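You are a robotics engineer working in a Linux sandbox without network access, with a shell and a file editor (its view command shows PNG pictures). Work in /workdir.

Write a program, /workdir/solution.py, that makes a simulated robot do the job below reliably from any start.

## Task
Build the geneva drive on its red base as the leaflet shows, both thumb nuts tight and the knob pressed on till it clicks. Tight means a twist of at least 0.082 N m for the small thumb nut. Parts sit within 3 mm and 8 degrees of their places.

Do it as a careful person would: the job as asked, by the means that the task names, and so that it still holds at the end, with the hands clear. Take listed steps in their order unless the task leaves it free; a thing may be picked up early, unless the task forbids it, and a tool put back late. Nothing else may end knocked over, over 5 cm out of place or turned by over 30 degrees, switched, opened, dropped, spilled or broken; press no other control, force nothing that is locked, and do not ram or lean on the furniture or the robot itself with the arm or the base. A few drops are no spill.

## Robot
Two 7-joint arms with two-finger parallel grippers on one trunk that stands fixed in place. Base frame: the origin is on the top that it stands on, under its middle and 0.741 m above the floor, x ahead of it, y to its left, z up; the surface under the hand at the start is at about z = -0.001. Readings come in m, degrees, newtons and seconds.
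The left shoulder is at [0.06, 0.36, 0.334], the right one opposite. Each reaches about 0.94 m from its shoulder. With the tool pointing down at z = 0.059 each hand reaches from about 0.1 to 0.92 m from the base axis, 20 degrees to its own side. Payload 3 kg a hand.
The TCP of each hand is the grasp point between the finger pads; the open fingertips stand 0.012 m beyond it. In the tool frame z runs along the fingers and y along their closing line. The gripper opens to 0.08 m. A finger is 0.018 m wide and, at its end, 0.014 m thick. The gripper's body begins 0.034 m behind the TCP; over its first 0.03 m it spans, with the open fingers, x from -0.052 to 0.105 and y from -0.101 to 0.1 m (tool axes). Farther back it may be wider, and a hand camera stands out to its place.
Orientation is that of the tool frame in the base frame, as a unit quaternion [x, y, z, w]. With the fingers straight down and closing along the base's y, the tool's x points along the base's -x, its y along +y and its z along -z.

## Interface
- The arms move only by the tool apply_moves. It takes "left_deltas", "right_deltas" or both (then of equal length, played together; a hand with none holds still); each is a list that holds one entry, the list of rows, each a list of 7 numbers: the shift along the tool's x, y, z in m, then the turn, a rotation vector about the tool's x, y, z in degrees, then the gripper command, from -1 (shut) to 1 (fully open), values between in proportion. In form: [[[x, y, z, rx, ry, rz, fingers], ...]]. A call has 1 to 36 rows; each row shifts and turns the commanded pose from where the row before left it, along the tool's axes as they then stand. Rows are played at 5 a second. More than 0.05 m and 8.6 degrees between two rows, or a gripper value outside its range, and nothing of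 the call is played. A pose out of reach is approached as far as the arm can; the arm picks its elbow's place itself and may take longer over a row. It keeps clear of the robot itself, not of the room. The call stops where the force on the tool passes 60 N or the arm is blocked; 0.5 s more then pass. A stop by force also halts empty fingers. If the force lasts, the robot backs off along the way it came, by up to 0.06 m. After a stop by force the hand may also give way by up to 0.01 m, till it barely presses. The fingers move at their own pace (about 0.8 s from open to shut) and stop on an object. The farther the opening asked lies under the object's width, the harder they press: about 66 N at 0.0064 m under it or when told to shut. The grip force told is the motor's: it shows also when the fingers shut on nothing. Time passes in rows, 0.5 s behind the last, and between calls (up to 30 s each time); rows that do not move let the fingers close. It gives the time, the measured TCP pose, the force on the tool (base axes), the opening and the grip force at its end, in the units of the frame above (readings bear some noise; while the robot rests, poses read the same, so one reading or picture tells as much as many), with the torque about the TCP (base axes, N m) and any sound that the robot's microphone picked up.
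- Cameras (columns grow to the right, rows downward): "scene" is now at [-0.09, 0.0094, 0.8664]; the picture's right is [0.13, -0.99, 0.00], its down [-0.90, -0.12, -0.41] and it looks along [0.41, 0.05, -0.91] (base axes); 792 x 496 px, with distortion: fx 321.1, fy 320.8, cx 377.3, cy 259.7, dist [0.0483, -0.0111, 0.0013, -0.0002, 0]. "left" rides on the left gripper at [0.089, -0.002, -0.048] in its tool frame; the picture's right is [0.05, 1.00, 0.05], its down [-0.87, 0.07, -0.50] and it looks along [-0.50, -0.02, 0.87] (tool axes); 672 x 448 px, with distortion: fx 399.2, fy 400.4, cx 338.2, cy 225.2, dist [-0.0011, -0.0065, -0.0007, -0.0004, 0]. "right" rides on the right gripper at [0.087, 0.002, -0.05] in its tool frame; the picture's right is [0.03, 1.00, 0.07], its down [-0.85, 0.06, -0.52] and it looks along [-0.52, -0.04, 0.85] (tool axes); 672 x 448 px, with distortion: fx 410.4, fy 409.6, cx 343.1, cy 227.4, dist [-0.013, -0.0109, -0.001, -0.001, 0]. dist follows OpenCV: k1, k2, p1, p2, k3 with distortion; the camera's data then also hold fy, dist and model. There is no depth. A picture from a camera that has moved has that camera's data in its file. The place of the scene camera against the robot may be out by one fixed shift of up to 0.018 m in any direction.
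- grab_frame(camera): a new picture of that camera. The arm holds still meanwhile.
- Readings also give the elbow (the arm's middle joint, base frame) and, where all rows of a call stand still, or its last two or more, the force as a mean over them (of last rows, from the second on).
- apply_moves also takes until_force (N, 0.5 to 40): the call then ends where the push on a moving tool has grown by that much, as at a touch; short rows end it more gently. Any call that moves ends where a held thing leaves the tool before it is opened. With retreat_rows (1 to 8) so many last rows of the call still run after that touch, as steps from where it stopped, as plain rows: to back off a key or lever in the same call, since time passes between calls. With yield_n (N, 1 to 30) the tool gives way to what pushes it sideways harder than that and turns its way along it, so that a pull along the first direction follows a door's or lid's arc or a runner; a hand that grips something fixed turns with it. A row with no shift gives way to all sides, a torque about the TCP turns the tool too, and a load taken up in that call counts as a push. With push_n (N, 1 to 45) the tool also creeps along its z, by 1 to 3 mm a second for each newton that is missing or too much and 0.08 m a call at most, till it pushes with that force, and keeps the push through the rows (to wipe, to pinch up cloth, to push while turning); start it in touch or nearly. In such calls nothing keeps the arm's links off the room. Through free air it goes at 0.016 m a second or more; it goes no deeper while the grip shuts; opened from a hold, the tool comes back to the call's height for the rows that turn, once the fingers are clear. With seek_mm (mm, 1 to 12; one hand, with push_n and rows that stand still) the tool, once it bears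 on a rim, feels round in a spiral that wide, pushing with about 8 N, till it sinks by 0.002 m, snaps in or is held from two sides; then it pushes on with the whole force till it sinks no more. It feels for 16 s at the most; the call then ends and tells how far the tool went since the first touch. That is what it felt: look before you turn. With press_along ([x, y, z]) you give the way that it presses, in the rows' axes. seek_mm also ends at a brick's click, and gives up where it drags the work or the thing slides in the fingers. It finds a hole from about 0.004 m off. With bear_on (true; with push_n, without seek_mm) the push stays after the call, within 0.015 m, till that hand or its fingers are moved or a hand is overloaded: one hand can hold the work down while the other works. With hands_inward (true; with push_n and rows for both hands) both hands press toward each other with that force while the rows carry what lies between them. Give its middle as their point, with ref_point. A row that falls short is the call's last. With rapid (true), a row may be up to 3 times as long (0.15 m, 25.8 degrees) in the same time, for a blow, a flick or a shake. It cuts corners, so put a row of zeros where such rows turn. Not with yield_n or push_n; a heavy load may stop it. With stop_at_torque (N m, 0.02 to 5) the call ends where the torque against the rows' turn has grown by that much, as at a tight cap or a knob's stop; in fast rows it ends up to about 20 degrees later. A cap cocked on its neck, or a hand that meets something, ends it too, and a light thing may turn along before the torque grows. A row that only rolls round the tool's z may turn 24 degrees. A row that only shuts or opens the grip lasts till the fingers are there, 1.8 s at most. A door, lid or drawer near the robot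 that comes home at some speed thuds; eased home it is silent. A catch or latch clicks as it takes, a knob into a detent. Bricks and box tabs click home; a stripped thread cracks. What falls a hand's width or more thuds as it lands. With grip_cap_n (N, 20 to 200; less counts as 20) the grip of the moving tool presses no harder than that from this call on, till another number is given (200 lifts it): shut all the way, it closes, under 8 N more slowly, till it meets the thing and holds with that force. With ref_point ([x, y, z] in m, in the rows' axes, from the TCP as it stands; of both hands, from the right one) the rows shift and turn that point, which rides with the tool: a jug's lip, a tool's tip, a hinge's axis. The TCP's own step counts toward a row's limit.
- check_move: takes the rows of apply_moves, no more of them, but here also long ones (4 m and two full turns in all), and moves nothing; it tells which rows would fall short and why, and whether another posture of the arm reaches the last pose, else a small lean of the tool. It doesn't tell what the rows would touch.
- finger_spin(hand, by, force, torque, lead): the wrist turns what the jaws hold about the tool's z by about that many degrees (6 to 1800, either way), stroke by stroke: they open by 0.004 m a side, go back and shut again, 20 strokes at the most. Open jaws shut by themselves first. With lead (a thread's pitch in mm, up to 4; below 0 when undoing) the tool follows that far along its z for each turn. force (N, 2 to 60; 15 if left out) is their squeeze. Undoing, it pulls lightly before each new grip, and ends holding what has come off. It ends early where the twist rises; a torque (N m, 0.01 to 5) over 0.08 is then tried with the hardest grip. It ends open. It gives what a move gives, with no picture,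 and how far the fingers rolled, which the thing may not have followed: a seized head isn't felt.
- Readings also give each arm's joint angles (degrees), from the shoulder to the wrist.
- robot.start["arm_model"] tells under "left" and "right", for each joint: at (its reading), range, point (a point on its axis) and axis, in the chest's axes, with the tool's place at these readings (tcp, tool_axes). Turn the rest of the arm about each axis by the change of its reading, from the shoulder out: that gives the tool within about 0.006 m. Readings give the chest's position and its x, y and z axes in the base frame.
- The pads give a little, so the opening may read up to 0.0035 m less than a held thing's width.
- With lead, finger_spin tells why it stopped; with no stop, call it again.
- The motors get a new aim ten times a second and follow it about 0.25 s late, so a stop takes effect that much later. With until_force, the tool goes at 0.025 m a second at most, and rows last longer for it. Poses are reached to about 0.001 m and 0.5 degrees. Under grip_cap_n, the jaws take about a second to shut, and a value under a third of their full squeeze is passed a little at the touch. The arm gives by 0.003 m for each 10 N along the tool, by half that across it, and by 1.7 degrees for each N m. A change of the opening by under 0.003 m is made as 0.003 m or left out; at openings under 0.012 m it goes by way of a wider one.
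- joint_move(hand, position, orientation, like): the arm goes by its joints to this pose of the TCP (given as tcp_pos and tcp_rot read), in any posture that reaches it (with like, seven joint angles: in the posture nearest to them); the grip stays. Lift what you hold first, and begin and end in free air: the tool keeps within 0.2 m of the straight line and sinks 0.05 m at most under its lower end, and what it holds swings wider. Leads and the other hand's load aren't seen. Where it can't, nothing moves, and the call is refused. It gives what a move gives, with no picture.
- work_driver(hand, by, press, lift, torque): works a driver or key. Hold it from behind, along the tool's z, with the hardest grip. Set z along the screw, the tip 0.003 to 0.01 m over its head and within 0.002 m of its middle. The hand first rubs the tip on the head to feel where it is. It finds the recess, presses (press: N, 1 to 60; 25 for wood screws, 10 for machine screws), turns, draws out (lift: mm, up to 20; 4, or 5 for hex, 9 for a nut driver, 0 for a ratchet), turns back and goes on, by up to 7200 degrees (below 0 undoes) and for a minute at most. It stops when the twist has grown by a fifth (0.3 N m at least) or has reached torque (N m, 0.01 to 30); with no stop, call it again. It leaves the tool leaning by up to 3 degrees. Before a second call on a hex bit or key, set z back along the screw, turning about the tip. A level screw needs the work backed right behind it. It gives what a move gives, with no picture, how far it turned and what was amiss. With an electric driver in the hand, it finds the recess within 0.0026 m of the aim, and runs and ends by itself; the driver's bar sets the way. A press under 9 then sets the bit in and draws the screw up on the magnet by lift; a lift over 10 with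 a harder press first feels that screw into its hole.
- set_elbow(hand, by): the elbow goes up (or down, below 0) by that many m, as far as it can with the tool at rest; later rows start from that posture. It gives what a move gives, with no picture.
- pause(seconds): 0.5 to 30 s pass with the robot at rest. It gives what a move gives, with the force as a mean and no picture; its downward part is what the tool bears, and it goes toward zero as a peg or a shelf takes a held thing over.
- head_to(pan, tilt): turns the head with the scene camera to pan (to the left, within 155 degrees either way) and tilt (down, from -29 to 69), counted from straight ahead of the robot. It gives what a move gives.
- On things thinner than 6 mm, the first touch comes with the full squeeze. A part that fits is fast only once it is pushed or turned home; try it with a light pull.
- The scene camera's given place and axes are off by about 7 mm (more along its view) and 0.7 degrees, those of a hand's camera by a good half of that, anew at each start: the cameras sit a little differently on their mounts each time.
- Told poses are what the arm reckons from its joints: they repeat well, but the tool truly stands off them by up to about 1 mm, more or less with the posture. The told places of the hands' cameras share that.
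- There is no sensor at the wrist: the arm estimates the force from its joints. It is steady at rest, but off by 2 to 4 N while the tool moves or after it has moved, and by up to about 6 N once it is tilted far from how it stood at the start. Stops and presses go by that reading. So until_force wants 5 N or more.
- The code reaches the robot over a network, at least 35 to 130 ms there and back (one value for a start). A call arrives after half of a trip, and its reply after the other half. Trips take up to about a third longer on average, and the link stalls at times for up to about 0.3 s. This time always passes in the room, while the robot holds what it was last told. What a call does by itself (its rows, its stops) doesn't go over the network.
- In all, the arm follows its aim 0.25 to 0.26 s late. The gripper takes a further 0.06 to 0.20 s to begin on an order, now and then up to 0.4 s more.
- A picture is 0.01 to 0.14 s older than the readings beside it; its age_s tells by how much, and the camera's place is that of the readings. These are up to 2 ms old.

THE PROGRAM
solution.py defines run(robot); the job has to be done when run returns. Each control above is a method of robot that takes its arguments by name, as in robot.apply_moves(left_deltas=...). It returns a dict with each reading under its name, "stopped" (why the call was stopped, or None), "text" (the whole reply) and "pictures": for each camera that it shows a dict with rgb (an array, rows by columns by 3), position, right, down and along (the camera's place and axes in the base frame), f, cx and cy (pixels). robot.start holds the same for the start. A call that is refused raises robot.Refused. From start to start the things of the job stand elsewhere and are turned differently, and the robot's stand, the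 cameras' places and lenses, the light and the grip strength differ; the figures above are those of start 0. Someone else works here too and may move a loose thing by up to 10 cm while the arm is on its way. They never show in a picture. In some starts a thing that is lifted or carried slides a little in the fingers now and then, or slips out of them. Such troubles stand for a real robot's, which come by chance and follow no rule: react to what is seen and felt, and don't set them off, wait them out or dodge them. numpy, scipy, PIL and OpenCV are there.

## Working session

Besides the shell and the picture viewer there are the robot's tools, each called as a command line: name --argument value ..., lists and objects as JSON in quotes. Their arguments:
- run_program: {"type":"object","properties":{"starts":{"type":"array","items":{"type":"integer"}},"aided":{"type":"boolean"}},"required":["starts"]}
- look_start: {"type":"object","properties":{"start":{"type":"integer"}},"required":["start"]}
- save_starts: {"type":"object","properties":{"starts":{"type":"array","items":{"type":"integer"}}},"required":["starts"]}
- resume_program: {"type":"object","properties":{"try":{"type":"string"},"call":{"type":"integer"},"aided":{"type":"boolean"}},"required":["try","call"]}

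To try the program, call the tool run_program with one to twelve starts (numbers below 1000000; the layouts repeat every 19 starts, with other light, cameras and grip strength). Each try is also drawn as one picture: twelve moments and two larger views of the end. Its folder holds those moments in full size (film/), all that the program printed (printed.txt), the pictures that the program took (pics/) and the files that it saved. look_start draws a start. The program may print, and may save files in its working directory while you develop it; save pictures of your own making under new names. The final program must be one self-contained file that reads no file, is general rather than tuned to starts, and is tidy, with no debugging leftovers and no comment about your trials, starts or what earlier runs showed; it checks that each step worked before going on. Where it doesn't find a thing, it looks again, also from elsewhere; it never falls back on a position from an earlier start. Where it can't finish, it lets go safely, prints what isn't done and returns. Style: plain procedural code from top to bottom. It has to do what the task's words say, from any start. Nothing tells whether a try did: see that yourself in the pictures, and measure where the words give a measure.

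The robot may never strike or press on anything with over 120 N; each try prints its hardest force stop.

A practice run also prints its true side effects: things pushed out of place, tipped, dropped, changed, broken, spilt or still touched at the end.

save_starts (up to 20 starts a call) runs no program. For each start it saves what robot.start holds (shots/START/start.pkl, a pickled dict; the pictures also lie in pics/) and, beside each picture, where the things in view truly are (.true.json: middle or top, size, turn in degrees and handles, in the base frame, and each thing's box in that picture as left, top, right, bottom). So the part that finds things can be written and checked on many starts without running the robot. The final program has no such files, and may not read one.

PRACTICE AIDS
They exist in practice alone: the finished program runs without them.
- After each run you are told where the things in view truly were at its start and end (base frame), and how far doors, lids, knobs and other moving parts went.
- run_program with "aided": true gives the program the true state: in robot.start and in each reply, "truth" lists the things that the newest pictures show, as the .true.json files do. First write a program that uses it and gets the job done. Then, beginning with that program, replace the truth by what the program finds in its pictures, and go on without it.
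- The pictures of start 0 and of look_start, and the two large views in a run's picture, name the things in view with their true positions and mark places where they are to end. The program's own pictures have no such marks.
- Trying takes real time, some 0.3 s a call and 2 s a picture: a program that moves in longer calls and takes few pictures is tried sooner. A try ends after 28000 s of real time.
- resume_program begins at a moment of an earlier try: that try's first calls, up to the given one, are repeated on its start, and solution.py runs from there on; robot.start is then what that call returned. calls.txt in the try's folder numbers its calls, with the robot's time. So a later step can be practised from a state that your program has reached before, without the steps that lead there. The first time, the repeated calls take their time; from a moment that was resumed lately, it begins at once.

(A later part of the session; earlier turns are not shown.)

```bash
cd /workdir; cat > dev/lib0.py <<'EOF'
import numpy as np, cv2, pickle
from scipy.spatial.transform import Rotation as Rot

S = {}
GRIP = {'left': 1.0, 'right': 1.0}

def pose(h):
    return np.array(S['r'][h + '_tcp_pos']), Rot.from_quat(S['r'][h + '_tcp_rot']).as_matrix()

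def down(yaw=0.0):
    return Rot.from_euler('z', yaw, degrees=True).as_matrix() @ np.diag([-1., 1, -1])

def rows_to(p0, R0, p1, R1, g, step=0.04, ang=8.0):
    rv = Rot.from_matrix(R0.T @ R1).as_rotvec()
    n = int(max(1, np.ceil(np.linalg.norm(p1 - p0) / step), np.ceil(np.degrees(np.linalg.norm(rv)) / ang)))
    rows = []
    for i in range(n):
        R = R0 @ Rot.from_rotvec(rv * i / n).as_matrix()
        rows.append([*map(float, R.T @ (p1 - p0) / n), *map(float, np.degrees(rv) / n), float(g)])
    return rows

def move(robot, h, p, R=None, g=None, step=0.04, **kw):
    p0, R0 = pose(h)
    if g is not None: GRIP[h] = g
    rows = rows_to(p0, R0, np.array(p, float), R0 if R is None else R, GRIP[h], step)
    for i in range(0, len(rows), 36):
        S['r'] = robot.apply_moves(**{h + '_deltas': [rows[i:i + 36]]}, **kw)
        if S['r']['stopped']:
            print('stopped', S['r']['stopped']); break
    return S['r']

def cam_in_tool(robot, h):
    st = robot.start
    p = np.array(st[h + '_tcp_pos']); R = Rot.from_quat(st[h + '_tcp_rot']).as_matrix()
    c = st['pictures'][h]
    return R.T @ (c['position'] - p), R.T @ np.stack([c['right'], c['down'], c['along']], 1)

def look_pose(robot, h, target, dist, R):
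    cp, cR = cam_in_tool(robot, h)
    return np.array(target) - R @ cR[:, 2] * dist - R @ cp
EOF
cat > dev/ex1.py <<'EOF'

def run(robot):
    import time, os
    print(os.getcwd())
    S['r'] = robot.start
    print(robot.start['truth'] if 'truth' in robot.start else None)
    # leaflet
    c = np.array([0.524, -0.039, 0.132]); yaw = -13.0
    f = Rot.from_euler('z', yaw, degrees=True).as_matrix()
    R = f @ Rot.from_euler('y', -15, degrees=True).as_matrix() @ down(0)
    t0 = time.time()
    r = move(robot, 'right', [0.33, 0.0, 0.36], R)
    print(r['text']); print(r.keys(), r['pictures'].keys(), time.time() - t0)
    up = f @ np.array([np.sin(np.radians(30)), 0, np.cos(np.radians(30))])
    foot = c + f @ np.array([-0.095, 0, -0.132])
    pics = []
    p = look_pose(robot, 'right', foot + up * 0.15, 0.32, R)
    move(robot, 'right', p, R)
    t0 = time.time()
    g = robot.grab_frame(camera='right'); print(g['text'], time.time() - t0)
    for v in (0.215, 0.13, 0.05):
        for u in (0.15, 0.05, -0.05, -0.15):
            p = look_pose(robot, 'right', foot + up * v + f @ np.array([0, u, 0]), 0.135, R)
            r = move(robot, 'right', p, R)
            print(p, r['right_tcp_pos'])
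            robot.grab_frame(camera='right')
    move(robot, 'right', [0.3, -0.1, 0.3], R)
EOF
cat dev/lib0.py dev/ex1.py > solution.py
```

```text
(no output)
```

run_program --starts '[0]' --aided true

```text
start 0: the program ran to its end; ended at 24 s after 28 calls; force stops 0; side effects: none; picture: runs/002_start0/film.png
truly, at the start (base frame, m): model base middle [0.27, 0.07, 0.039], turned -123.0 degrees; short collar middle [0.249, 0.401, 0.018], turned 180.0 degrees; tall collar middle [0.388, 0.424, 0.023], turned 64.0 degrees; drive arm middle [0.435, 0.403, 0.032], turned -82.0 degrees; drive pin middle [0.278, 0.475, 0.012], turned -114.0 degrees; lock cam middle [0.345, 0.235, 0.02], turned -67.0 degrees; star wheel middle [0.223, -0.088, 0.022], turned 3.0 degrees; blue crank middle [0.317, -0.162, 0.022], turned 92.0 degrees; small thumb nut middle [0.116, -0.136, 0.02], turned -13.0 degrees; small thumb nut middle [0.108, -0.204, 0.02], turned 107.0 degrees; crank knob middle [0.303, -0.35, 0.009], turned 137.0 degrees; geneva drive leaflet middle [0.524, -0.039, 0.132], turned -103.0 degrees; cam board middle [0.356, 0.352, 0.006], turned -78.0 degrees
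truly, at the end (base frame, m): model base middle [0.27, 0.07, 0.039], turned -123.0 degrees; short collar middle [0.249, 0.401, 0.018], turned 180.0 degrees; tall collar middle [0.388, 0.424, 0.023], turned 64.0 degrees; drive arm middle [0.435, 0.403, 0.032], turned -82.0 degrees; drive pin middle [0.278, 0.475, 0.012], turned -114.0 degrees; lock cam middle [0.345, 0.235, 0.02], turned -67.0 degrees; star wheel middle [0.223, -0.088, 0.022], turned 3.0 degrees; blue crank middle [0.317, -0.162, 0.022], turned 92.0 degrees; small thumb nut middle [0.116, -0.136, 0.02], turned -13.0 degrees; small thumb nut middle [0.108, -0.204, 0.02], turned 107.0 degrees; crank knob middle [0.303, -0.35, 0.009], turned 137.0 degrees; geneva drive leaflet middle [0.524, -0.039, 0.132], turned -103.0 degrees; star board middle [0.219, -0.178, 0.006], turned -117.0 degrees; cam board middle [0.356, 0.352, 0.006], turned -78.0 degrees
nob', 'centre': [0.303, -0.35, 0.009], 'size': [0.019, 0.019, 0.031], 'yaw': 137.0, 'tilt': 88, 'foot_top_z': [-0.003, 0.021]}, {'name': 'geneva drive leaflet', 'centre': [0.524, -0.039, 0.132], 'size': [0.42, 0.193, 0.265], 'yaw': -103.0, 'tilt': 0, 'foot_top_z': [-0.001, 0.265]}, {'name': 'cam board', 'centre': [0.356, 0.352, 0.006], 'size': [0.204, 0.224, 0.012], 'yaw': -78.0, 'tilt': 0, 'foot_top_z': [-0.001, 0.012]}]
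time: 1.4
left_tcp_pos: [0.5657, 0.3973, 0.2696]
left_tcp_rot: [0.001, 1.0, 0.0, -0.001]
left_contact_force: [-1.4, 0.2, -0.8]
left_ft_torque: [-0.02, -0.15, 0.01]
left_finger_gap: 0.08
left_grasp_force: 0.1
left_joint angles: [-3.1, -2.5, -1.1, 131.3, -0.1, 51.3, -4.2]
left_elbow: [0.128, 0.3651, 0.6529]
right_tcp_pos: [0.33, 0.0004, 0.3594]
right_tcp_rot: [0.113, 0.985, -0.017, 0.132]
right_contact_force: [1.3, 0.5, 1.8]
right_ft_torque: [0.04, 0.2, -0.17]
right_finger_gap: 0.08
right_grasp_force: 0.1
right_joint angles: [35.2, -22.3, 21.1, 138.5, -7.6, 57.1, 72.3]
right_elbow: [0.003, -0.3642, 0.656]
right joints allow a turn about the tool's z of: [90.0, -300.0]
chest position: [-0.0001, 0.0001, 0.3342]
chest axes: [[1.0, -0.0001, 0.0], [0.0001, 1.0, 0.0], [0.0, 0.0, 1.0]]
head pan, tilt: [7.6, 65.7]
dict_keys(['stopped', 'text', 'time', 'left_tcp_pos', 'left_tcp_rot', 'left_contact_force', 'left_ft_torque', 'left_finger_gap', 'left_grasp_force', 'left_joint angles', 'left_elbow', 'right_tcp_pos', 'right_tcp_rot', 'right_contact_force', 'right_ft_torque', 'right_finger_gap', 'right_grasp_force', 'right_joint angles', 'right_elbow', "right joints allow a turn about the tool's z of", 'chest position', 'chest axes', 'head pan, tilt', 'truth', 'pictures']) dict_keys([]) 0.9164443016052246
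taken 0.5412673950195312
[0.56993329 0.10895329 0.25347721] [0.5695, 0.1091, 0.2522]
[0.54743819 0.01151628 0.25347721] [0.5472, 0.0117, 0.2547]
[ 0.52494308 -0.08592072  0.25347721] [0.5246, -0.0862, 0.2537]
[ 0.50244798 -0.18335773  0.25347721] [0.5019, -0.1827, 0.2535]
[0.52852256 0.11851371 0.17986505] [0.5286, 0.119, 0.1791]
[0.50602746 0.0210767  0.17986505] [0.506, 0.0202, 0.1796]
[ 0.48353235 -0.0763603   0.17986505] [0.4837, -0.0762, 0.1792]
[ 0.46103725 -0.17379731  0.17986505] [0.4607, -0.1739, 0.1807]
[0.48954776 0.12751175 0.11058302] [0.49, 0.1269, 0.1093]
[0.46705266 0.03007475 0.11058302] [0.4667, 0.0299, 0.1111]
[ 0.44455755 -0.06736226  0.11058302] [0.4434, -0.0663, 0.1103]
[ 0.42206245 -0.16479927  0.11058302] [0.4219, -0.165, 0.1109]
```

```bash
cd /workdir; ls runs/002_start0 runs/002_start0/*/; head -c 600 runs/002_start0/printed.txt; cat runs/002_start0/calls.txt | head -8
```

```text
runs/002_start0:
calls.txt
film
film.png
pics
printed.txt
solution.py

runs/002_start0/film/:
00_0s.png
01_0s.png
02_5s.png
03_5s.png
04_11s.png
05_11s.png
06_17s.png
07_17s.png
08_24s.png
09_24s.png
10_24s.png
11_24s.png

runs/002_start0/pics/:
000_left.json
000_left.png
000_right.json
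000_right.png
000_scene.json
000_scene.png
003_right.json
003_right.png
005_right.json
005_right.png
008_right.json
008_right.png
010_right.json
010_right.png
012_right.json
012_right.png
014_right.json
014_right.png
017_right.json
017_right.png
019_right.json
019_right.png
021_right.json
021_right.png
024_right.json
024_right.png
026_right.json
026_right.png
028_right.json
028_right.png
030_right.json
030_right.png
/workdir/runs/002_start0
[{'name': 'model base', 'centre': [0.27, 0.07, 0.039], 'size': [0.204, 0.122, 0.079], 'yaw': -123.0, 'tilt': 0, 'foot_top_z': [-0.001, 0.079]}, {'name': 'short collar', 'centre': [0.249, 0.401, 0.018], 'size': [0.024, 0.024, 0.012], 'yaw': 180.0, 'tilt': 0, 'foot_top_z': [0.012, 0.024]}, {'name': 'tall collar', 'centre': [0.388, 0.424, 0.023], 'size': [0.022, 0.022, 0.023], 'yaw': 64.0, 'tilt': 0, 'foot_top_z': [0.012, 0.035]}, {'name': 'drive arm', 'centre': [0.435, 0.403, 0.032], 'size': [0.087, 0.026, 0.041], 'yaw': -82.0, 'tilt': 0, 'foot_top_z': [0.012, 0.052]}, {1 1.4 s apply_moves
2 2.3 s apply_moves
3 2.4 s grab_frame
4 4.3 s apply_moves
5 4.3 s grab_frame
6 5.5 s apply_moves
7 5.5 s grab_frame
8 6.8 s apply_moves
```

View /workdir/runs/002_start0/film.png

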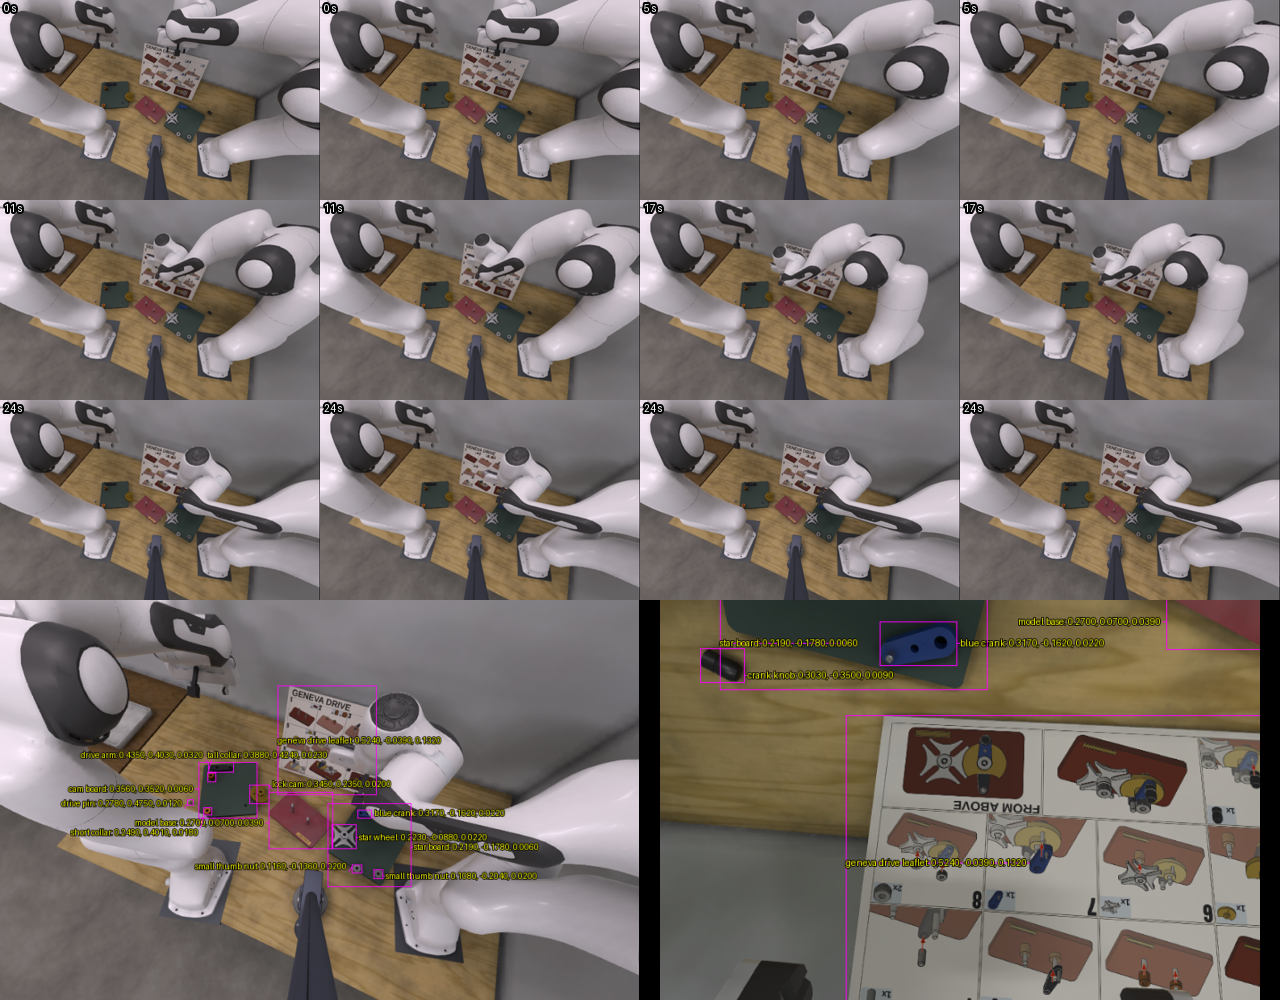

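```bash
cd /workdir; python3 -c "
import cv2,glob,numpy as np
fs=sorted(glob.glob('runs/002_start0/pics/0*_right.png'))[2:]
a=[cv2.imread(f)[::-1,::-1] for f in fs]
cv2.imwrite('dev/l0.png',np.vstack([np.hstack(a[0:2]),np.hstack(a[2:4])]))
cv2.imwrite('dev/l1.png',np.vstack([np.hstack(a[4:6]),np.hstack(a[6:8])]))
cv2.imwrite('dev/l2.png',np.vstack([np.hstack(a[8:10]),np.hstack(a[10:12])]))
"
```

```text
(no output)
```

View /workdir/dev/l0.png

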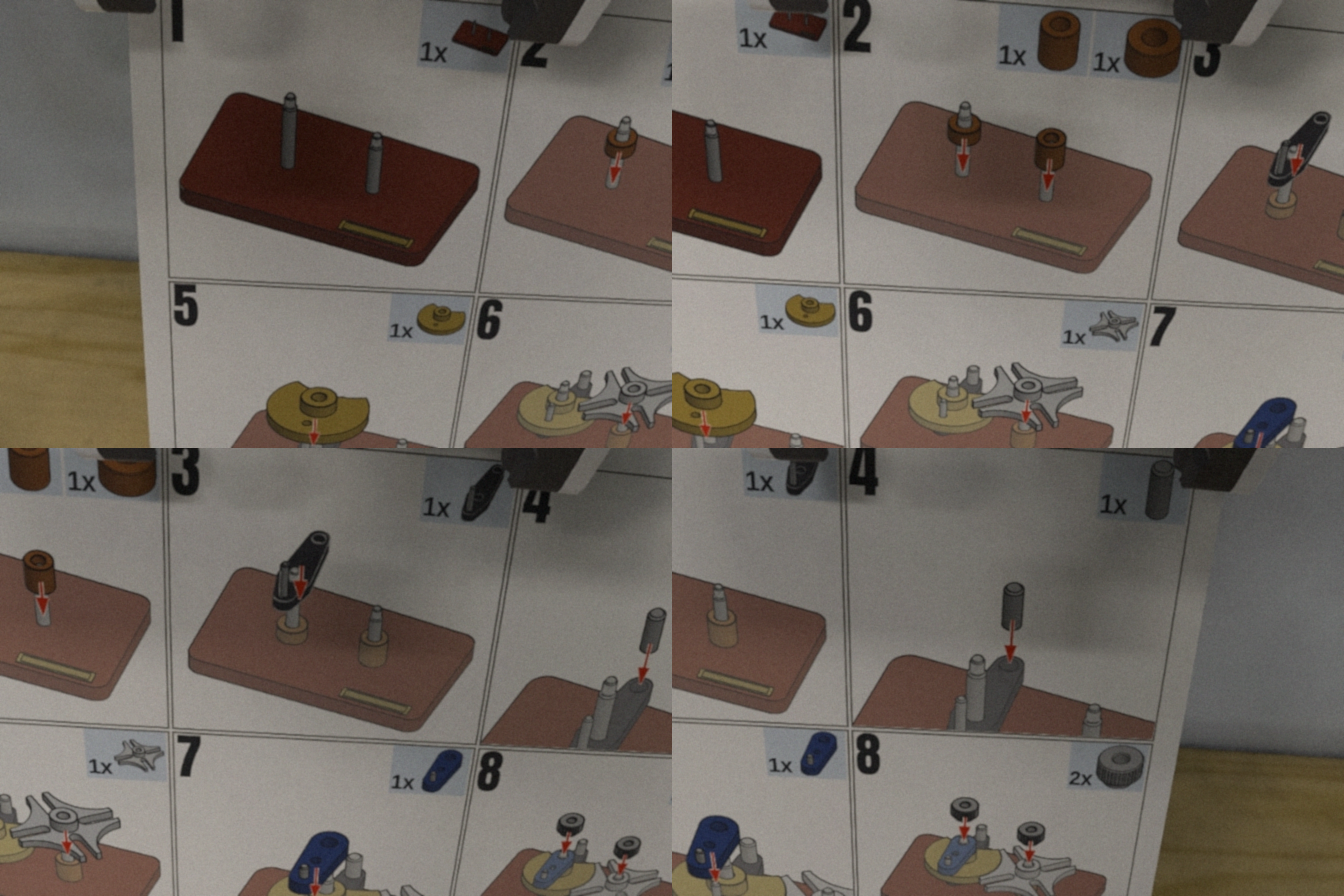

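View /workdir/dev/l1.png

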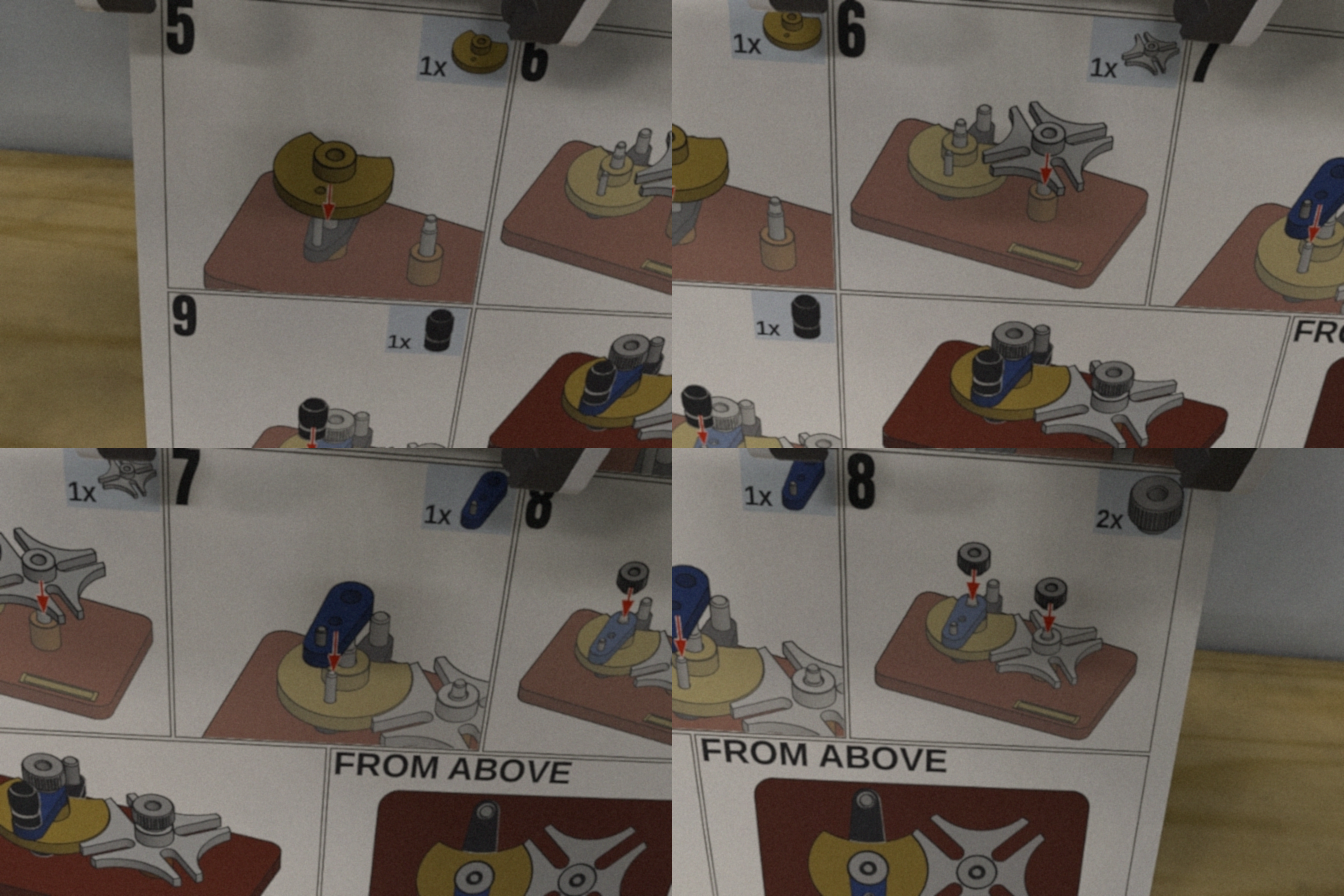

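View /workdir/dev/l2.png

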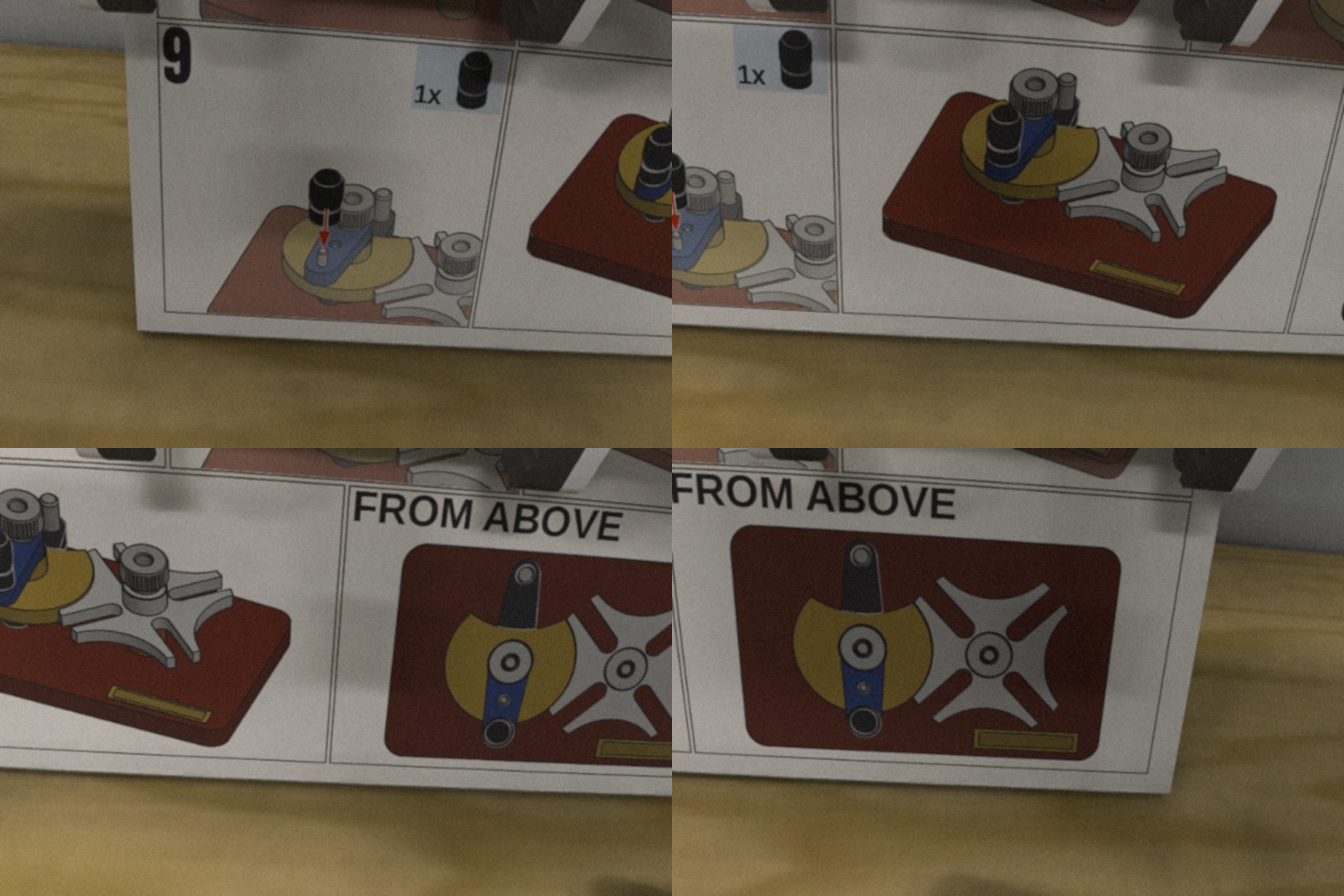

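```bash
cd /workdir; cat > dev/ex2.py <<'EOF'

LOG = []
def snap(robot, h, tag):
    g = robot.grab_frame(camera=h)
    LOG.append(dict(tag=tag, hand=h, pic=g['pictures'][h], r={k: v for k, v in S['r'].items() if k != 'pictures'}))
    return g

def run(robot):
    S['r'] = robot.start
    T = {}
    for t in robot.start['truth']:
        T.setdefault(t['name'], []).append(t)
    tilt = lambda a: Rot.from_euler('y', a, degrees=True).as_matrix()
    move(robot, 'right', [0.3, -0.3, 0.3], down(0))
    move(robot, 'left', [0.35, 0.3, 0.25], down(0))
    for h, names in (('left', ['short collar', 'tall collar', 'drive arm', 'drive pin', 'lock cam', 'model base']),
                     ('right', ['star wheel', 'blue crank', 'crank knob', 'small thumb nut'])):
        for n in names:
            c = np.array(T[n][0]['centre'])
            az = np.degrees(np.arctan2(c[1] - (0.36 if h == 'left' else -0.36), c[0] - 0.06))
            d = 0.2 if n == 'model base' else 0.145
            for yaw, tl in ((0, 0), (0, 30), (-60, 0), (-110, -25), (0, -25), (60, 0), (110, -25)):
                R = down(az + yaw) @ tilt(tl)
                p = look_pose(robot, h, c, d, R)
                r = move(robot, h, p, R)
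                print(n, yaw, tl, np.round(p, 4), r[h + '_tcp_pos'], r[h + '_joint angles'])
                g = snap(robot, h, f'{n}|{yaw}|{tl}')
            move(robot, h, c + [0, 0, 0.16], down(az))
        move(robot, h, [0.35, 0.36 if h == 'left' else -0.36, 0.25], down(0))
    print(g.keys())
    for gq in (1, 0.5, 0, -0.5, -1):
        p, R = pose('right')
        move(robot, 'right', p, R, gq)
        snap(robot, 'right', f'fingers|{gq}')
    pickle.dump(LOG, open('log.pkl', 'wb'))
EOF
cat dev/lib0.py dev/ex2.py > solution.py; python3 -c "
import json
for t in json.load(open('shots/9/pics/000_scene.true.json'))['things']: print(t)"
```

```text
{'name': 'model base', 'centre': [0.288, -0.01, 0.04], 'size': [0.214, 0.128, 0.083], 'yaw': -180.0, 'tilt': 0, 'foot_top_z': [-0.002, 0.081], 'box': [397, 219, 455, 305]}
{'name': 'short collar', 'centre': [0.388, 0.308, 0.017], 'size': [0.026, 0.026, 0.013], 'yaw': 62.0, 'tilt': 0, 'foot_top_z': [0.011, 0.024], 'box': [290, 213, 302, 225]}
{'name': 'tall collar', 'centre': [0.227, 0.301, 0.023], 'size': [0.024, 0.024, 0.025], 'yaw': 145.0, 'tilt': 0, 'foot_top_z': [0.011, 0.036], 'box': [281, 274, 295, 287]}
{'name': 'drive arm', 'centre': [0.317, 0.16, 0.032], 'size': [0.092, 0.027, 0.043], 'yaw': 112.0, 'tilt': 0, 'foot_top_z': [0.011, 0.054], 'box': [336, 233, 374, 256]}
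{'name': 'drive pin', 'centre': [0.262, 0.138, 0.024], 'size': [0.011, 0.011, 0.027], 'yaw': 121.0, 'tilt': 0, 'foot_top_z': [0.011, 0.038], 'box': [359, 262, 365, 271]}
{'name': 'lock cam', 'centre': [0.393, 0.232, 0.023], 'size': [0.067, 0.079, 0.024], 'yaw': -94.0, 'tilt': 0, 'foot_top_z': [0.011, 0.035], 'box': [314, 204, 344, 234]}
{'name': 'star wheel', 'centre': [0.288, -0.285, 0.022], 'size': [0.087, 0.087, 0.021], 'yaw': 80.0, 'tilt': 0, 'foot_top_z': [0.011, 0.032], 'box': [526, 241, 567, 280]}
{'name': 'blue crank', 'centre': [0.357, -0.356, 0.022], 'size': [0.067, 0.025, 0.021], 'yaw': 82.0, 'tilt': 0, 'foot_top_z': [0.011, 0.032], 'box': [558, 228, 589, 241]}
{'name': 'small thumb nut', 'centre': [0.466, -0.21, 0.02], 'size': [0.028, 0.028, 0.018], 'yaw': 173.0, 'tilt': 0, 'foot_top_z': [0.011, 0.029], 'box': [502, 188, 514, 200]}
{'name': 'small thumb nut', 'centre': [0.385, -0.224, 0.02], 'size': [0.028, 0.028, 0.018], 'yaw': 171.0, 'tilt': 0, 'foot_top_z': [0.011, 0.029], 'box': [510, 216, 523, 229]}
{'name': 'crank knob', 'centre': [0.503, -0.249, 0.007], 'size': [0.02, 0.02, 0.033], 'yaw': 30.0, 'tilt': 89, 'foot_top_z': [-0.006, 0.021], 'box': [514, 180, 528, 191]}
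{'name': 'geneva drive leaflet', 'centre': [0.606, 0.04, 0.131], 'size': [0.42, 0.193, 0.265], 'yaw': -82.0, 'tilt': 0, 'foot_top_z': [-0.002, 0.263], 'box': [303, 42, 500, 192]}
{'name': 'star board', 'centre': [0.378, -0.318, 0.005], 'size': [0.214, 0.236, 0.013], 'yaw': -79.0, 'tilt': 0, 'foot_top_z': [-0.002, 0.011], 'box': [499, 181, 617, 281]}
{'name': 'cam board', 'centre': [0.31, 0.236, 0.005], 'size': [0.214, 0.236, 0.013], 'yaw': -83.0, 'tilt': 0, 'foot_top_z': [-0.002, 0.011], 'box': [274, 204, 372, 304]}
```

run_program --starts '[9]' --aided true

```text
start 9: the program ran to its end; ended at 170 s after 164 calls; force stops 0; side effects: none; picture: runs/003_start9/film.png
truly, at the start (base frame, m): model base middle [0.288, -0.01, 0.04], turned -180.0 degrees; short collar middle [0.388, 0.308, 0.017], turned 62.0 degrees; tall collar middle [0.227, 0.301, 0.023], turned 145.0 degrees; drive arm middle [0.317, 0.16, 0.032], turned 112.0 degrees; drive pin middle [0.262, 0.138, 0.024], turned 121.0 degrees; lock cam middle [0.393, 0.232, 0.023], turned -94.0 degrees; star wheel middle [0.288, -0.285, 0.022], turned 80.0 degrees; blue crank middle [0.357, -0.356, 0.022], turned 82.0 degrees; small thumb nut middle [0.466, -0.21, 0.02], turned 173.0 degrees; small thumb nut middle [0.385, -0.224, 0.02], turned 171.0 degrees; crank knob middle [0.503, -0.249, 0.007], turned 30.0 degrees; geneva drive leaflet middle [0.606, 0.04, 0.131], turned -82.0 degrees; star board middle [0.378, -0.318, 0.005], turned -79.0 degrees; cam board middle [0.31, 0.236, 0.005], turned -83.0 degrees
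truly, at the end (base frame, m): model base middle [0.288, -0.01, 0.04], turned -180.0 degrees; short collar middle [0.388, 0.308, 0.017], turned 62.0 degrees; tall collar middle [0.227, 0.301, 0.023], turned 145.0 degrees; drive arm middle [0.317, 0.16, 0.032], turned 112.0 degrees; drive pin middle [0.262, 0.138, 0.024], turned 121.0 degrees; lock cam middle [0.393, 0.232, 0.023], turned -94.0 degrees; star wheel middle [0.288, -0.285, 0.022], turned 80.0 degrees; blue crank middle [0.357, -0.356, 0.022], turned 82.0 degrees; small thumb nut middle [0.466, -0.21, 0.02], turned 173.0 degrees; small thumb nut middle [0.385, -0.224, 0.02], turned 171.0 degrees; crank knob middle [0.503, -0.249, 0.007], turned 30.0 degrees; star board middle [0.378, -0.318, 0.005], turned -79.0 degrees; cam board middle [0.31, 0.236, 0.005], turned -83.0 degrees; geneva drive leaflet middle [0.606, 0.04, 0.131], turned -82.0 degrees
, 84.7, 172.8, 80.6, 81.8, -25.9]
blue crank 0 30 [ 0.3963 -0.3634  0.0834] [0.3969, -0.3631, 0.0839] [-97.6, -54.6, 103.8, 142.1, 52.1, 76.1, -41.7]
blue crank -60 0 [ 0.3518 -0.3629  0.0948] [0.3518, -0.3629, 0.0943] [-67.4, -60.3, 93.4, 167.4, 86.3, 59.9, 6.3]
blue crank -110 -25 [ 0.3586 -0.3271  0.0894] [0.3586, -0.327, 0.0894] [-62.5, -57.3, 101.4, 160.2, 57.2, 51.0, 89.3]
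blue crank 0 -25 [ 0.3293 -0.3643  0.0894] [0.3349, -0.3582, 0.0891] [-55.5, -47.7, 106.0, 173.7, 127.0, 26.8, -50.9]
blue crank 60 0 [ 0.3655 -0.357   0.0948] [0.3657, -0.3569, 0.0952] [-70.0, -50.5, 92.9, 165.3, 81.2, 51.4, -112.2]
blue crank 110 -25 [ 0.3743 -0.3792  0.0894] [0.3738, -0.3789, 0.0889] [-99.8, -35.1, 95.6, 156.6, 68.2, 64.4, -174.5]
crank knob 0 0 [ 0.5081 -0.2559  0.0798] [0.5074, -0.2545, 0.0799] [-86.0, -57.9, 105.9, 138.0, 77.0, 56.2, -49.6]
crank knob 0 30 [ 0.543  -0.2472  0.0684] [0.5433, -0.2482, 0.0689] [-108.5, -62.6, 114.1, 109.7, 49.9, 84.3, -35.2]
crank knob -60 0 [ 0.4996 -0.2569  0.0798] [0.499, -0.2566, 0.079] [-83.6, -61.8, 104.1, 139.5, 81.0, 60.0, 9.2]
crank knob -110 -25 [ 0.498  -0.2205  0.0744] [0.498, -0.2193, 0.0745] [-91.0, -41.9, 120.0, 135.3, 24.3, 40.4, 106.1]
crank knob 0 -25 [ 0.478  -0.2635  0.0744] [0.4777, -0.2633, 0.0752] [-135.2, -22.9, 140.8, 158.7, -35.9, -26.7, 33.2]
crank knob 60 0 [ 0.5116 -0.248   0.0798] [0.5059, -0.2521, 0.0785] [-156.0, -33.6, 163.6, 112.4, -159.1, -32.9, 108.8]
crank knob 110 -25 [ 0.5252 -0.2676  0.0744] [0.5059, -0.2522, 0.0784] [-157.1, -33.6, 164.5, 112.4, -158.8, -32.9, 106.2]
small thumb nut 0 0 [ 0.4718 -0.2163  0.0928] [0.4951, -0.244, 0.0829] [-150.6, -32.5, 158.9, 114.7, -156.0, -32.8, 118.7]
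small thumb nut 0 30 [ 0.5056 -0.2039  0.0814] [0.4952, -0.2439, 0.0829] [-150.4, -32.6, 158.8, 114.8, -155.9, -32.8, 119.0]
small thumb nut -60 0 [ 0.4634 -0.2182  0.0928] [0.4918, -0.243, 0.0818] [-146.5, -32.6, 154.3, 116.4, -151.7, -32.2, 119.8]
small thumb nut -110 -25 [ 0.4579 -0.1822  0.0874] [0.486, -0.2364, 0.0813] [-124.2, -37.0, 129.9, 123.9, -128.3, -32.3, 119.9]
small thumb nut 0 -25 [ 0.4427 -0.2271  0.0874] [0.4614, -0.2304, 0.0849] [-141.7, -18.9, 146.5, 143.1, -104.9, -13.1, 90.8]
small thumb nut 60 0 [ 0.4744 -0.2081  0.0928] [0.4711, -0.212, 0.0914] [-147.7, -30.0, 162.9, 116.4, -163.4, -32.8, 110.8]
small thumb nut 110 -25 [ 0.49   -0.2261  0.0874] [0.4719, -0.2127, 0.0905] [-149.9, -29.8, 164.5, 116.6, -162.6, -32.5, 106.4]
dict_keys(['stopped', 'text', 'taken', 'truth', 'pictures'])
```

save_starts --starts '[19,20,21,22,23,24,25,26,27,28,29,30,31,32,33,34,35,36,37]'

```text
shots/19: start.pkl, pics/000_scene.true.json, pics/000_right.true.json, pics/000_left.true.json
shots/20: start.pkl, pics/000_scene.true.json, pics/000_right.true.json, pics/000_left.true.json
shots/21: start.pkl, pics/000_scene.true.json, pics/000_right.true.json, pics/000_left.true.json
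shots/22: start.pkl, pics/000_scene.true.json, pics/000_right.true.json, pics/000_left.true.json
shots/23: start.pkl, pics/000_scene.true.json, pics/000_right.true.json, pics/000_left.true.json
shots/24: start.pkl, pics/000_scene.true.json, pics/000_right.true.json, pics/000_left.true.json
shots/25: start.pkl, pics/000_scene.true.json, pics/000_right.true.json, pics/000_left.true.json
shots/26: start.pkl, pics/000_scene.true.json, pics/000_right.true.json, pics/000_left.true.json
shots/27: start.pkl, pics/000_scene.true.json, pics/000_right.true.json, pics/000_left.true.json
shots/28: start.pkl, pics/000_scene.true.json, pics/000_right.true.json, pics/000_left.true.json
shots/29: start.pkl, pics/000_scene.true.json, pics/000_right.true.json, pics/000_left.true.json
shots/30: start.pkl, pics/000_scene.true.json, pics/000_right.true.json, pics/000_left.true.json
shots/31: start.pkl, pics/000_scene.true.json, pics/000_right.true.json, pics/000_left.true.json
shots/32: start.pkl, pics/000_scene.true.json, pics/000_right.true.json, pics/000_left.true.json
shots/33: start.pkl, pics/000_scene.true.json, pics/000_right.true.json, pics/000_left.true.json
shots/34: start.pkl, pics/000_scene.true.json, pics/000_right.true.json, pics/000_left.true.json
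shots/35: start.pkl, pics/000_scene.true.json, pics/000_right.true.json, pics/000_left.true.json
shots/36: start.pkl, pics/000_scene.true.json, pics/000_right.true.json, pics/000_left.true.json
shots/37: start.pkl, pics/000_scene.true.json, pics/000_right.true.json, pics/000_left.true.json
```

```bash
cd /workdir; cat > dev/crop.py <<'EOF'
import pickle,cv2,numpy as np,sys
L=pickle.load(open('runs/003_start9/log.pkl','rb'))
def sheet(names,out,half=130,z=1.5,idx=(0,1,3,4)):
    rows=[]
    for n in names:
        a=[l for l in L if l['tag'].startswith(n)]
        r=[]
        for i in idx:
            p=a[i]['pic']; im=p['rgb'][:,:,::-1]
            cx,cy=int(p['cx']),int(p['cy'])
            r.append(cv2.resize(im[cy-half:cy+half,cx-half:cx+half],None,fx=z,fy=z,interpolation=cv2.INTER_CUBIC))
        rows.append(np.hstack(r))
    cv2.imwrite(out,np.vstack(rows))
sheet(['drive arm','lock cam','star wheel','blue crank'],'dev/a.png',150,1.3)
sheet(['short collar','drive pin','crank knob','small thumb'],'dev/b.png',65,3)
a=[l['pic']['rgb'][:,:,::-1] for l in L if l['tag'].startswith('model base')]
f=[l['pic']['rgb'][:,:,::-1] for l in L if l['tag'].startswith('fingers')]
cv2.imwrite('dev/c.png',np.vstack([np.hstack([a[1],a[3]]),np.hstack([f[2],f[4]])]))
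EOF
python3 dev/crop.py; head -42 runs/003_start9/printed.txt | cut -c1-150 | awk 'NR%3==1'; python3 -c "
import json
for s in (0,19,3,22):
    for t in json.load(open(f'shots/{s}/pics/000_scene.true.json'))['things'][:7]: print(s,t['name'],t['centre'],t['size'],t['yaw'],t['tilt'])
"
```

```text
short collar 0 0 [0.3948 0.3063 0.0867] [0.395, 0.3064, 0.0867] [16.5, 0.5, -7.4, 166.5, -0.2, 13.1, 0.1]
short collar -110 -25 [0.3987 0.3285 0.0831] [0.3987, 0.329, 0.0829] [4.9, 5.5, -5.6, 155.7, 37.6, 38.7, -153.5]
short collar 110 -25 [0.393  0.2854 0.0831] [0.3934, 0.2864, 0.0832] [113.6, 52.2, -74.8, 154.4, 50.3, 45.0, 91.0]
tall collar -60 0 [0.2277 0.294  0.0927] [0.2942, 0.2988, 0.121] [138.7, 77.2, -92.9, 173.6, 81.1, 80.7, -57.8]
tall collar 60 0 [0.2327 0.3051 0.0927] [0.2942, 0.2988, 0.121] [138.6, 77.2, -92.9, 173.6, 81.1, 80.7, -57.7]
drive arm 0 30 [0.3489 0.1344 0.0889] [0.3493, 0.1346, 0.0894] [116.2, 53.7, -74.8, 136.8, 49.6, 77.0, -38.2]
drive arm 0 -25 [0.2984 0.1737 0.0981] [0.2985, 0.1742, 0.0988] [149.3, 20.0, -89.2, 166.2, 135.0, 13.3, -107.2]
drive pin 0 0 [0.2663 0.1324 0.0937] [0.2654, 0.1325, 0.0935] [156.3, 45.7, -87.0, 165.0, 78.0, 46.9, -49.8]
drive pin -110 -25 [0.2832 0.1473 0.0901] [0.2841, 0.1479, 0.0908] [127.3, 3.3, -89.1, 161.2, 41.4, 39.6, -156.9]
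drive pin 110 -25 [0.2518 0.1173 0.0901] [0.2517, 0.1166, 0.0905] [160.9, 53.6, -78.5, 159.6, 53.6, 47.4, 90.0]
lock cam -60 0 [0.3935 0.225  0.0927] [0.393, 0.2248, 0.0922] [75.0, 2.4, -51.0, 163.1, 7.8, 15.5, -64.7]
lock cam 60 0 [0.3988 0.236  0.0927] [0.3988, 0.2357, 0.0927] [-4.4, 24.0, 30.9, 131.2, 155.2, -30.3, -95.1]
model base 0 30 [ 0.3057 -0.0427  0.1517] [0.3596, 0.1695, 0.1424] [23.0, 13.1, 16.1, 133.8, 164.2, -32.4, -133.1]
model base 0 -25 [0.2494 0.0487 0.1345] [0.2556, 0.0507, 0.1339] [24.1, 2.1, 39.7, 148.6, 156.6, -6.2, -153.8]
0 model base [0.27, 0.07, 0.039] [0.204, 0.122, 0.079] -123.0 0
0 short collar [0.249, 0.401, 0.018] [0.024, 0.024, 0.012] 180.0 0
0 tall collar [0.388, 0.424, 0.023] [0.022, 0.022, 0.023] 64.0 0
0 drive arm [0.435, 0.403, 0.032] [0.087, 0.026, 0.041] -82.0 0
0 drive pin [0.278, 0.475, 0.012] [0.01, 0.01, 0.026] -114.0 0
0 lock cam [0.345, 0.235, 0.02] [0.064, 0.075, 0.022] -67.0 16
0 star wheel [0.223, -0.088, 0.022] [0.083, 0.083, 0.02] 3.0 0
19 model base [0.27, 0.07, 0.039] [0.204, 0.122, 0.079] -123.0 0
19 short collar [0.249, 0.401, 0.018] [0.024, 0.024, 0.012] 180.0 0
19 tall collar [0.388, 0.424, 0.023] [0.022, 0.022, 0.023] 64.0 0
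19 drive arm [0.435, 0.403, 0.032] [0.087, 0.026, 0.041] -82.0 0
19 drive pin [0.278, 0.475, 0.012] [0.01, 0.01, 0.026] -114.0 0
19 lock cam [0.345, 0.235, 0.02] [0.064, 0.075, 0.022] -67.0 16
19 star wheel [0.223, -0.088, 0.022] [0.083, 0.083, 0.02] 3.0 0
3 model base [0.33, -0.011, 0.035] [0.197, 0.118, 0.077] -173.0 0
3 short collar [0.38, 0.4, 0.014] [0.024, 0.024, 0.012] 34.0 0
3 tall collar [0.338, 0.406, 0.019] [0.022, 0.022, 0.023] -1.0 0
3 drive arm [0.249, 0.321, 0.028] [0.084, 0.025, 0.039] -175.0 0
3 lock cam [0.248, 0.2, 0.018] [0.062, 0.073, 0.022] -157.0 17
3 star wheel [0.267, -0.133, 0.017] [0.08, 0.08, 0.02] -173.0 14
3 blue crank [0.257, -0.297, 0.018] [0.062, 0.023, 0.02] 89.0 0
22 model base [0.33, -0.011, 0.035] [0.197, 0.118, 0.077] -173.0 0
22 short collar [0.38, 0.4, 0.014] [0.024, 0.024, 0.012] 34.0 0
22 tall collar [0.338, 0.406, 0.019] [0.022, 0.022, 0.023] -1.0 0
22 drive arm [0.249, 0.321, 0.028] [0.084, 0.025, 0.039] -175.0 0
22 drive pin [0.386, 0.197, 0.009] [0.01, 0.01, 0.025] 164.0 0
22 lock cam [0.248, 0.2, 0.018] [0.062, 0.073, 0.022] -157.0 17
22 star wheel [0.267, -0.133, 0.017] [0.08, 0.08, 0.02] -173.0 14
```

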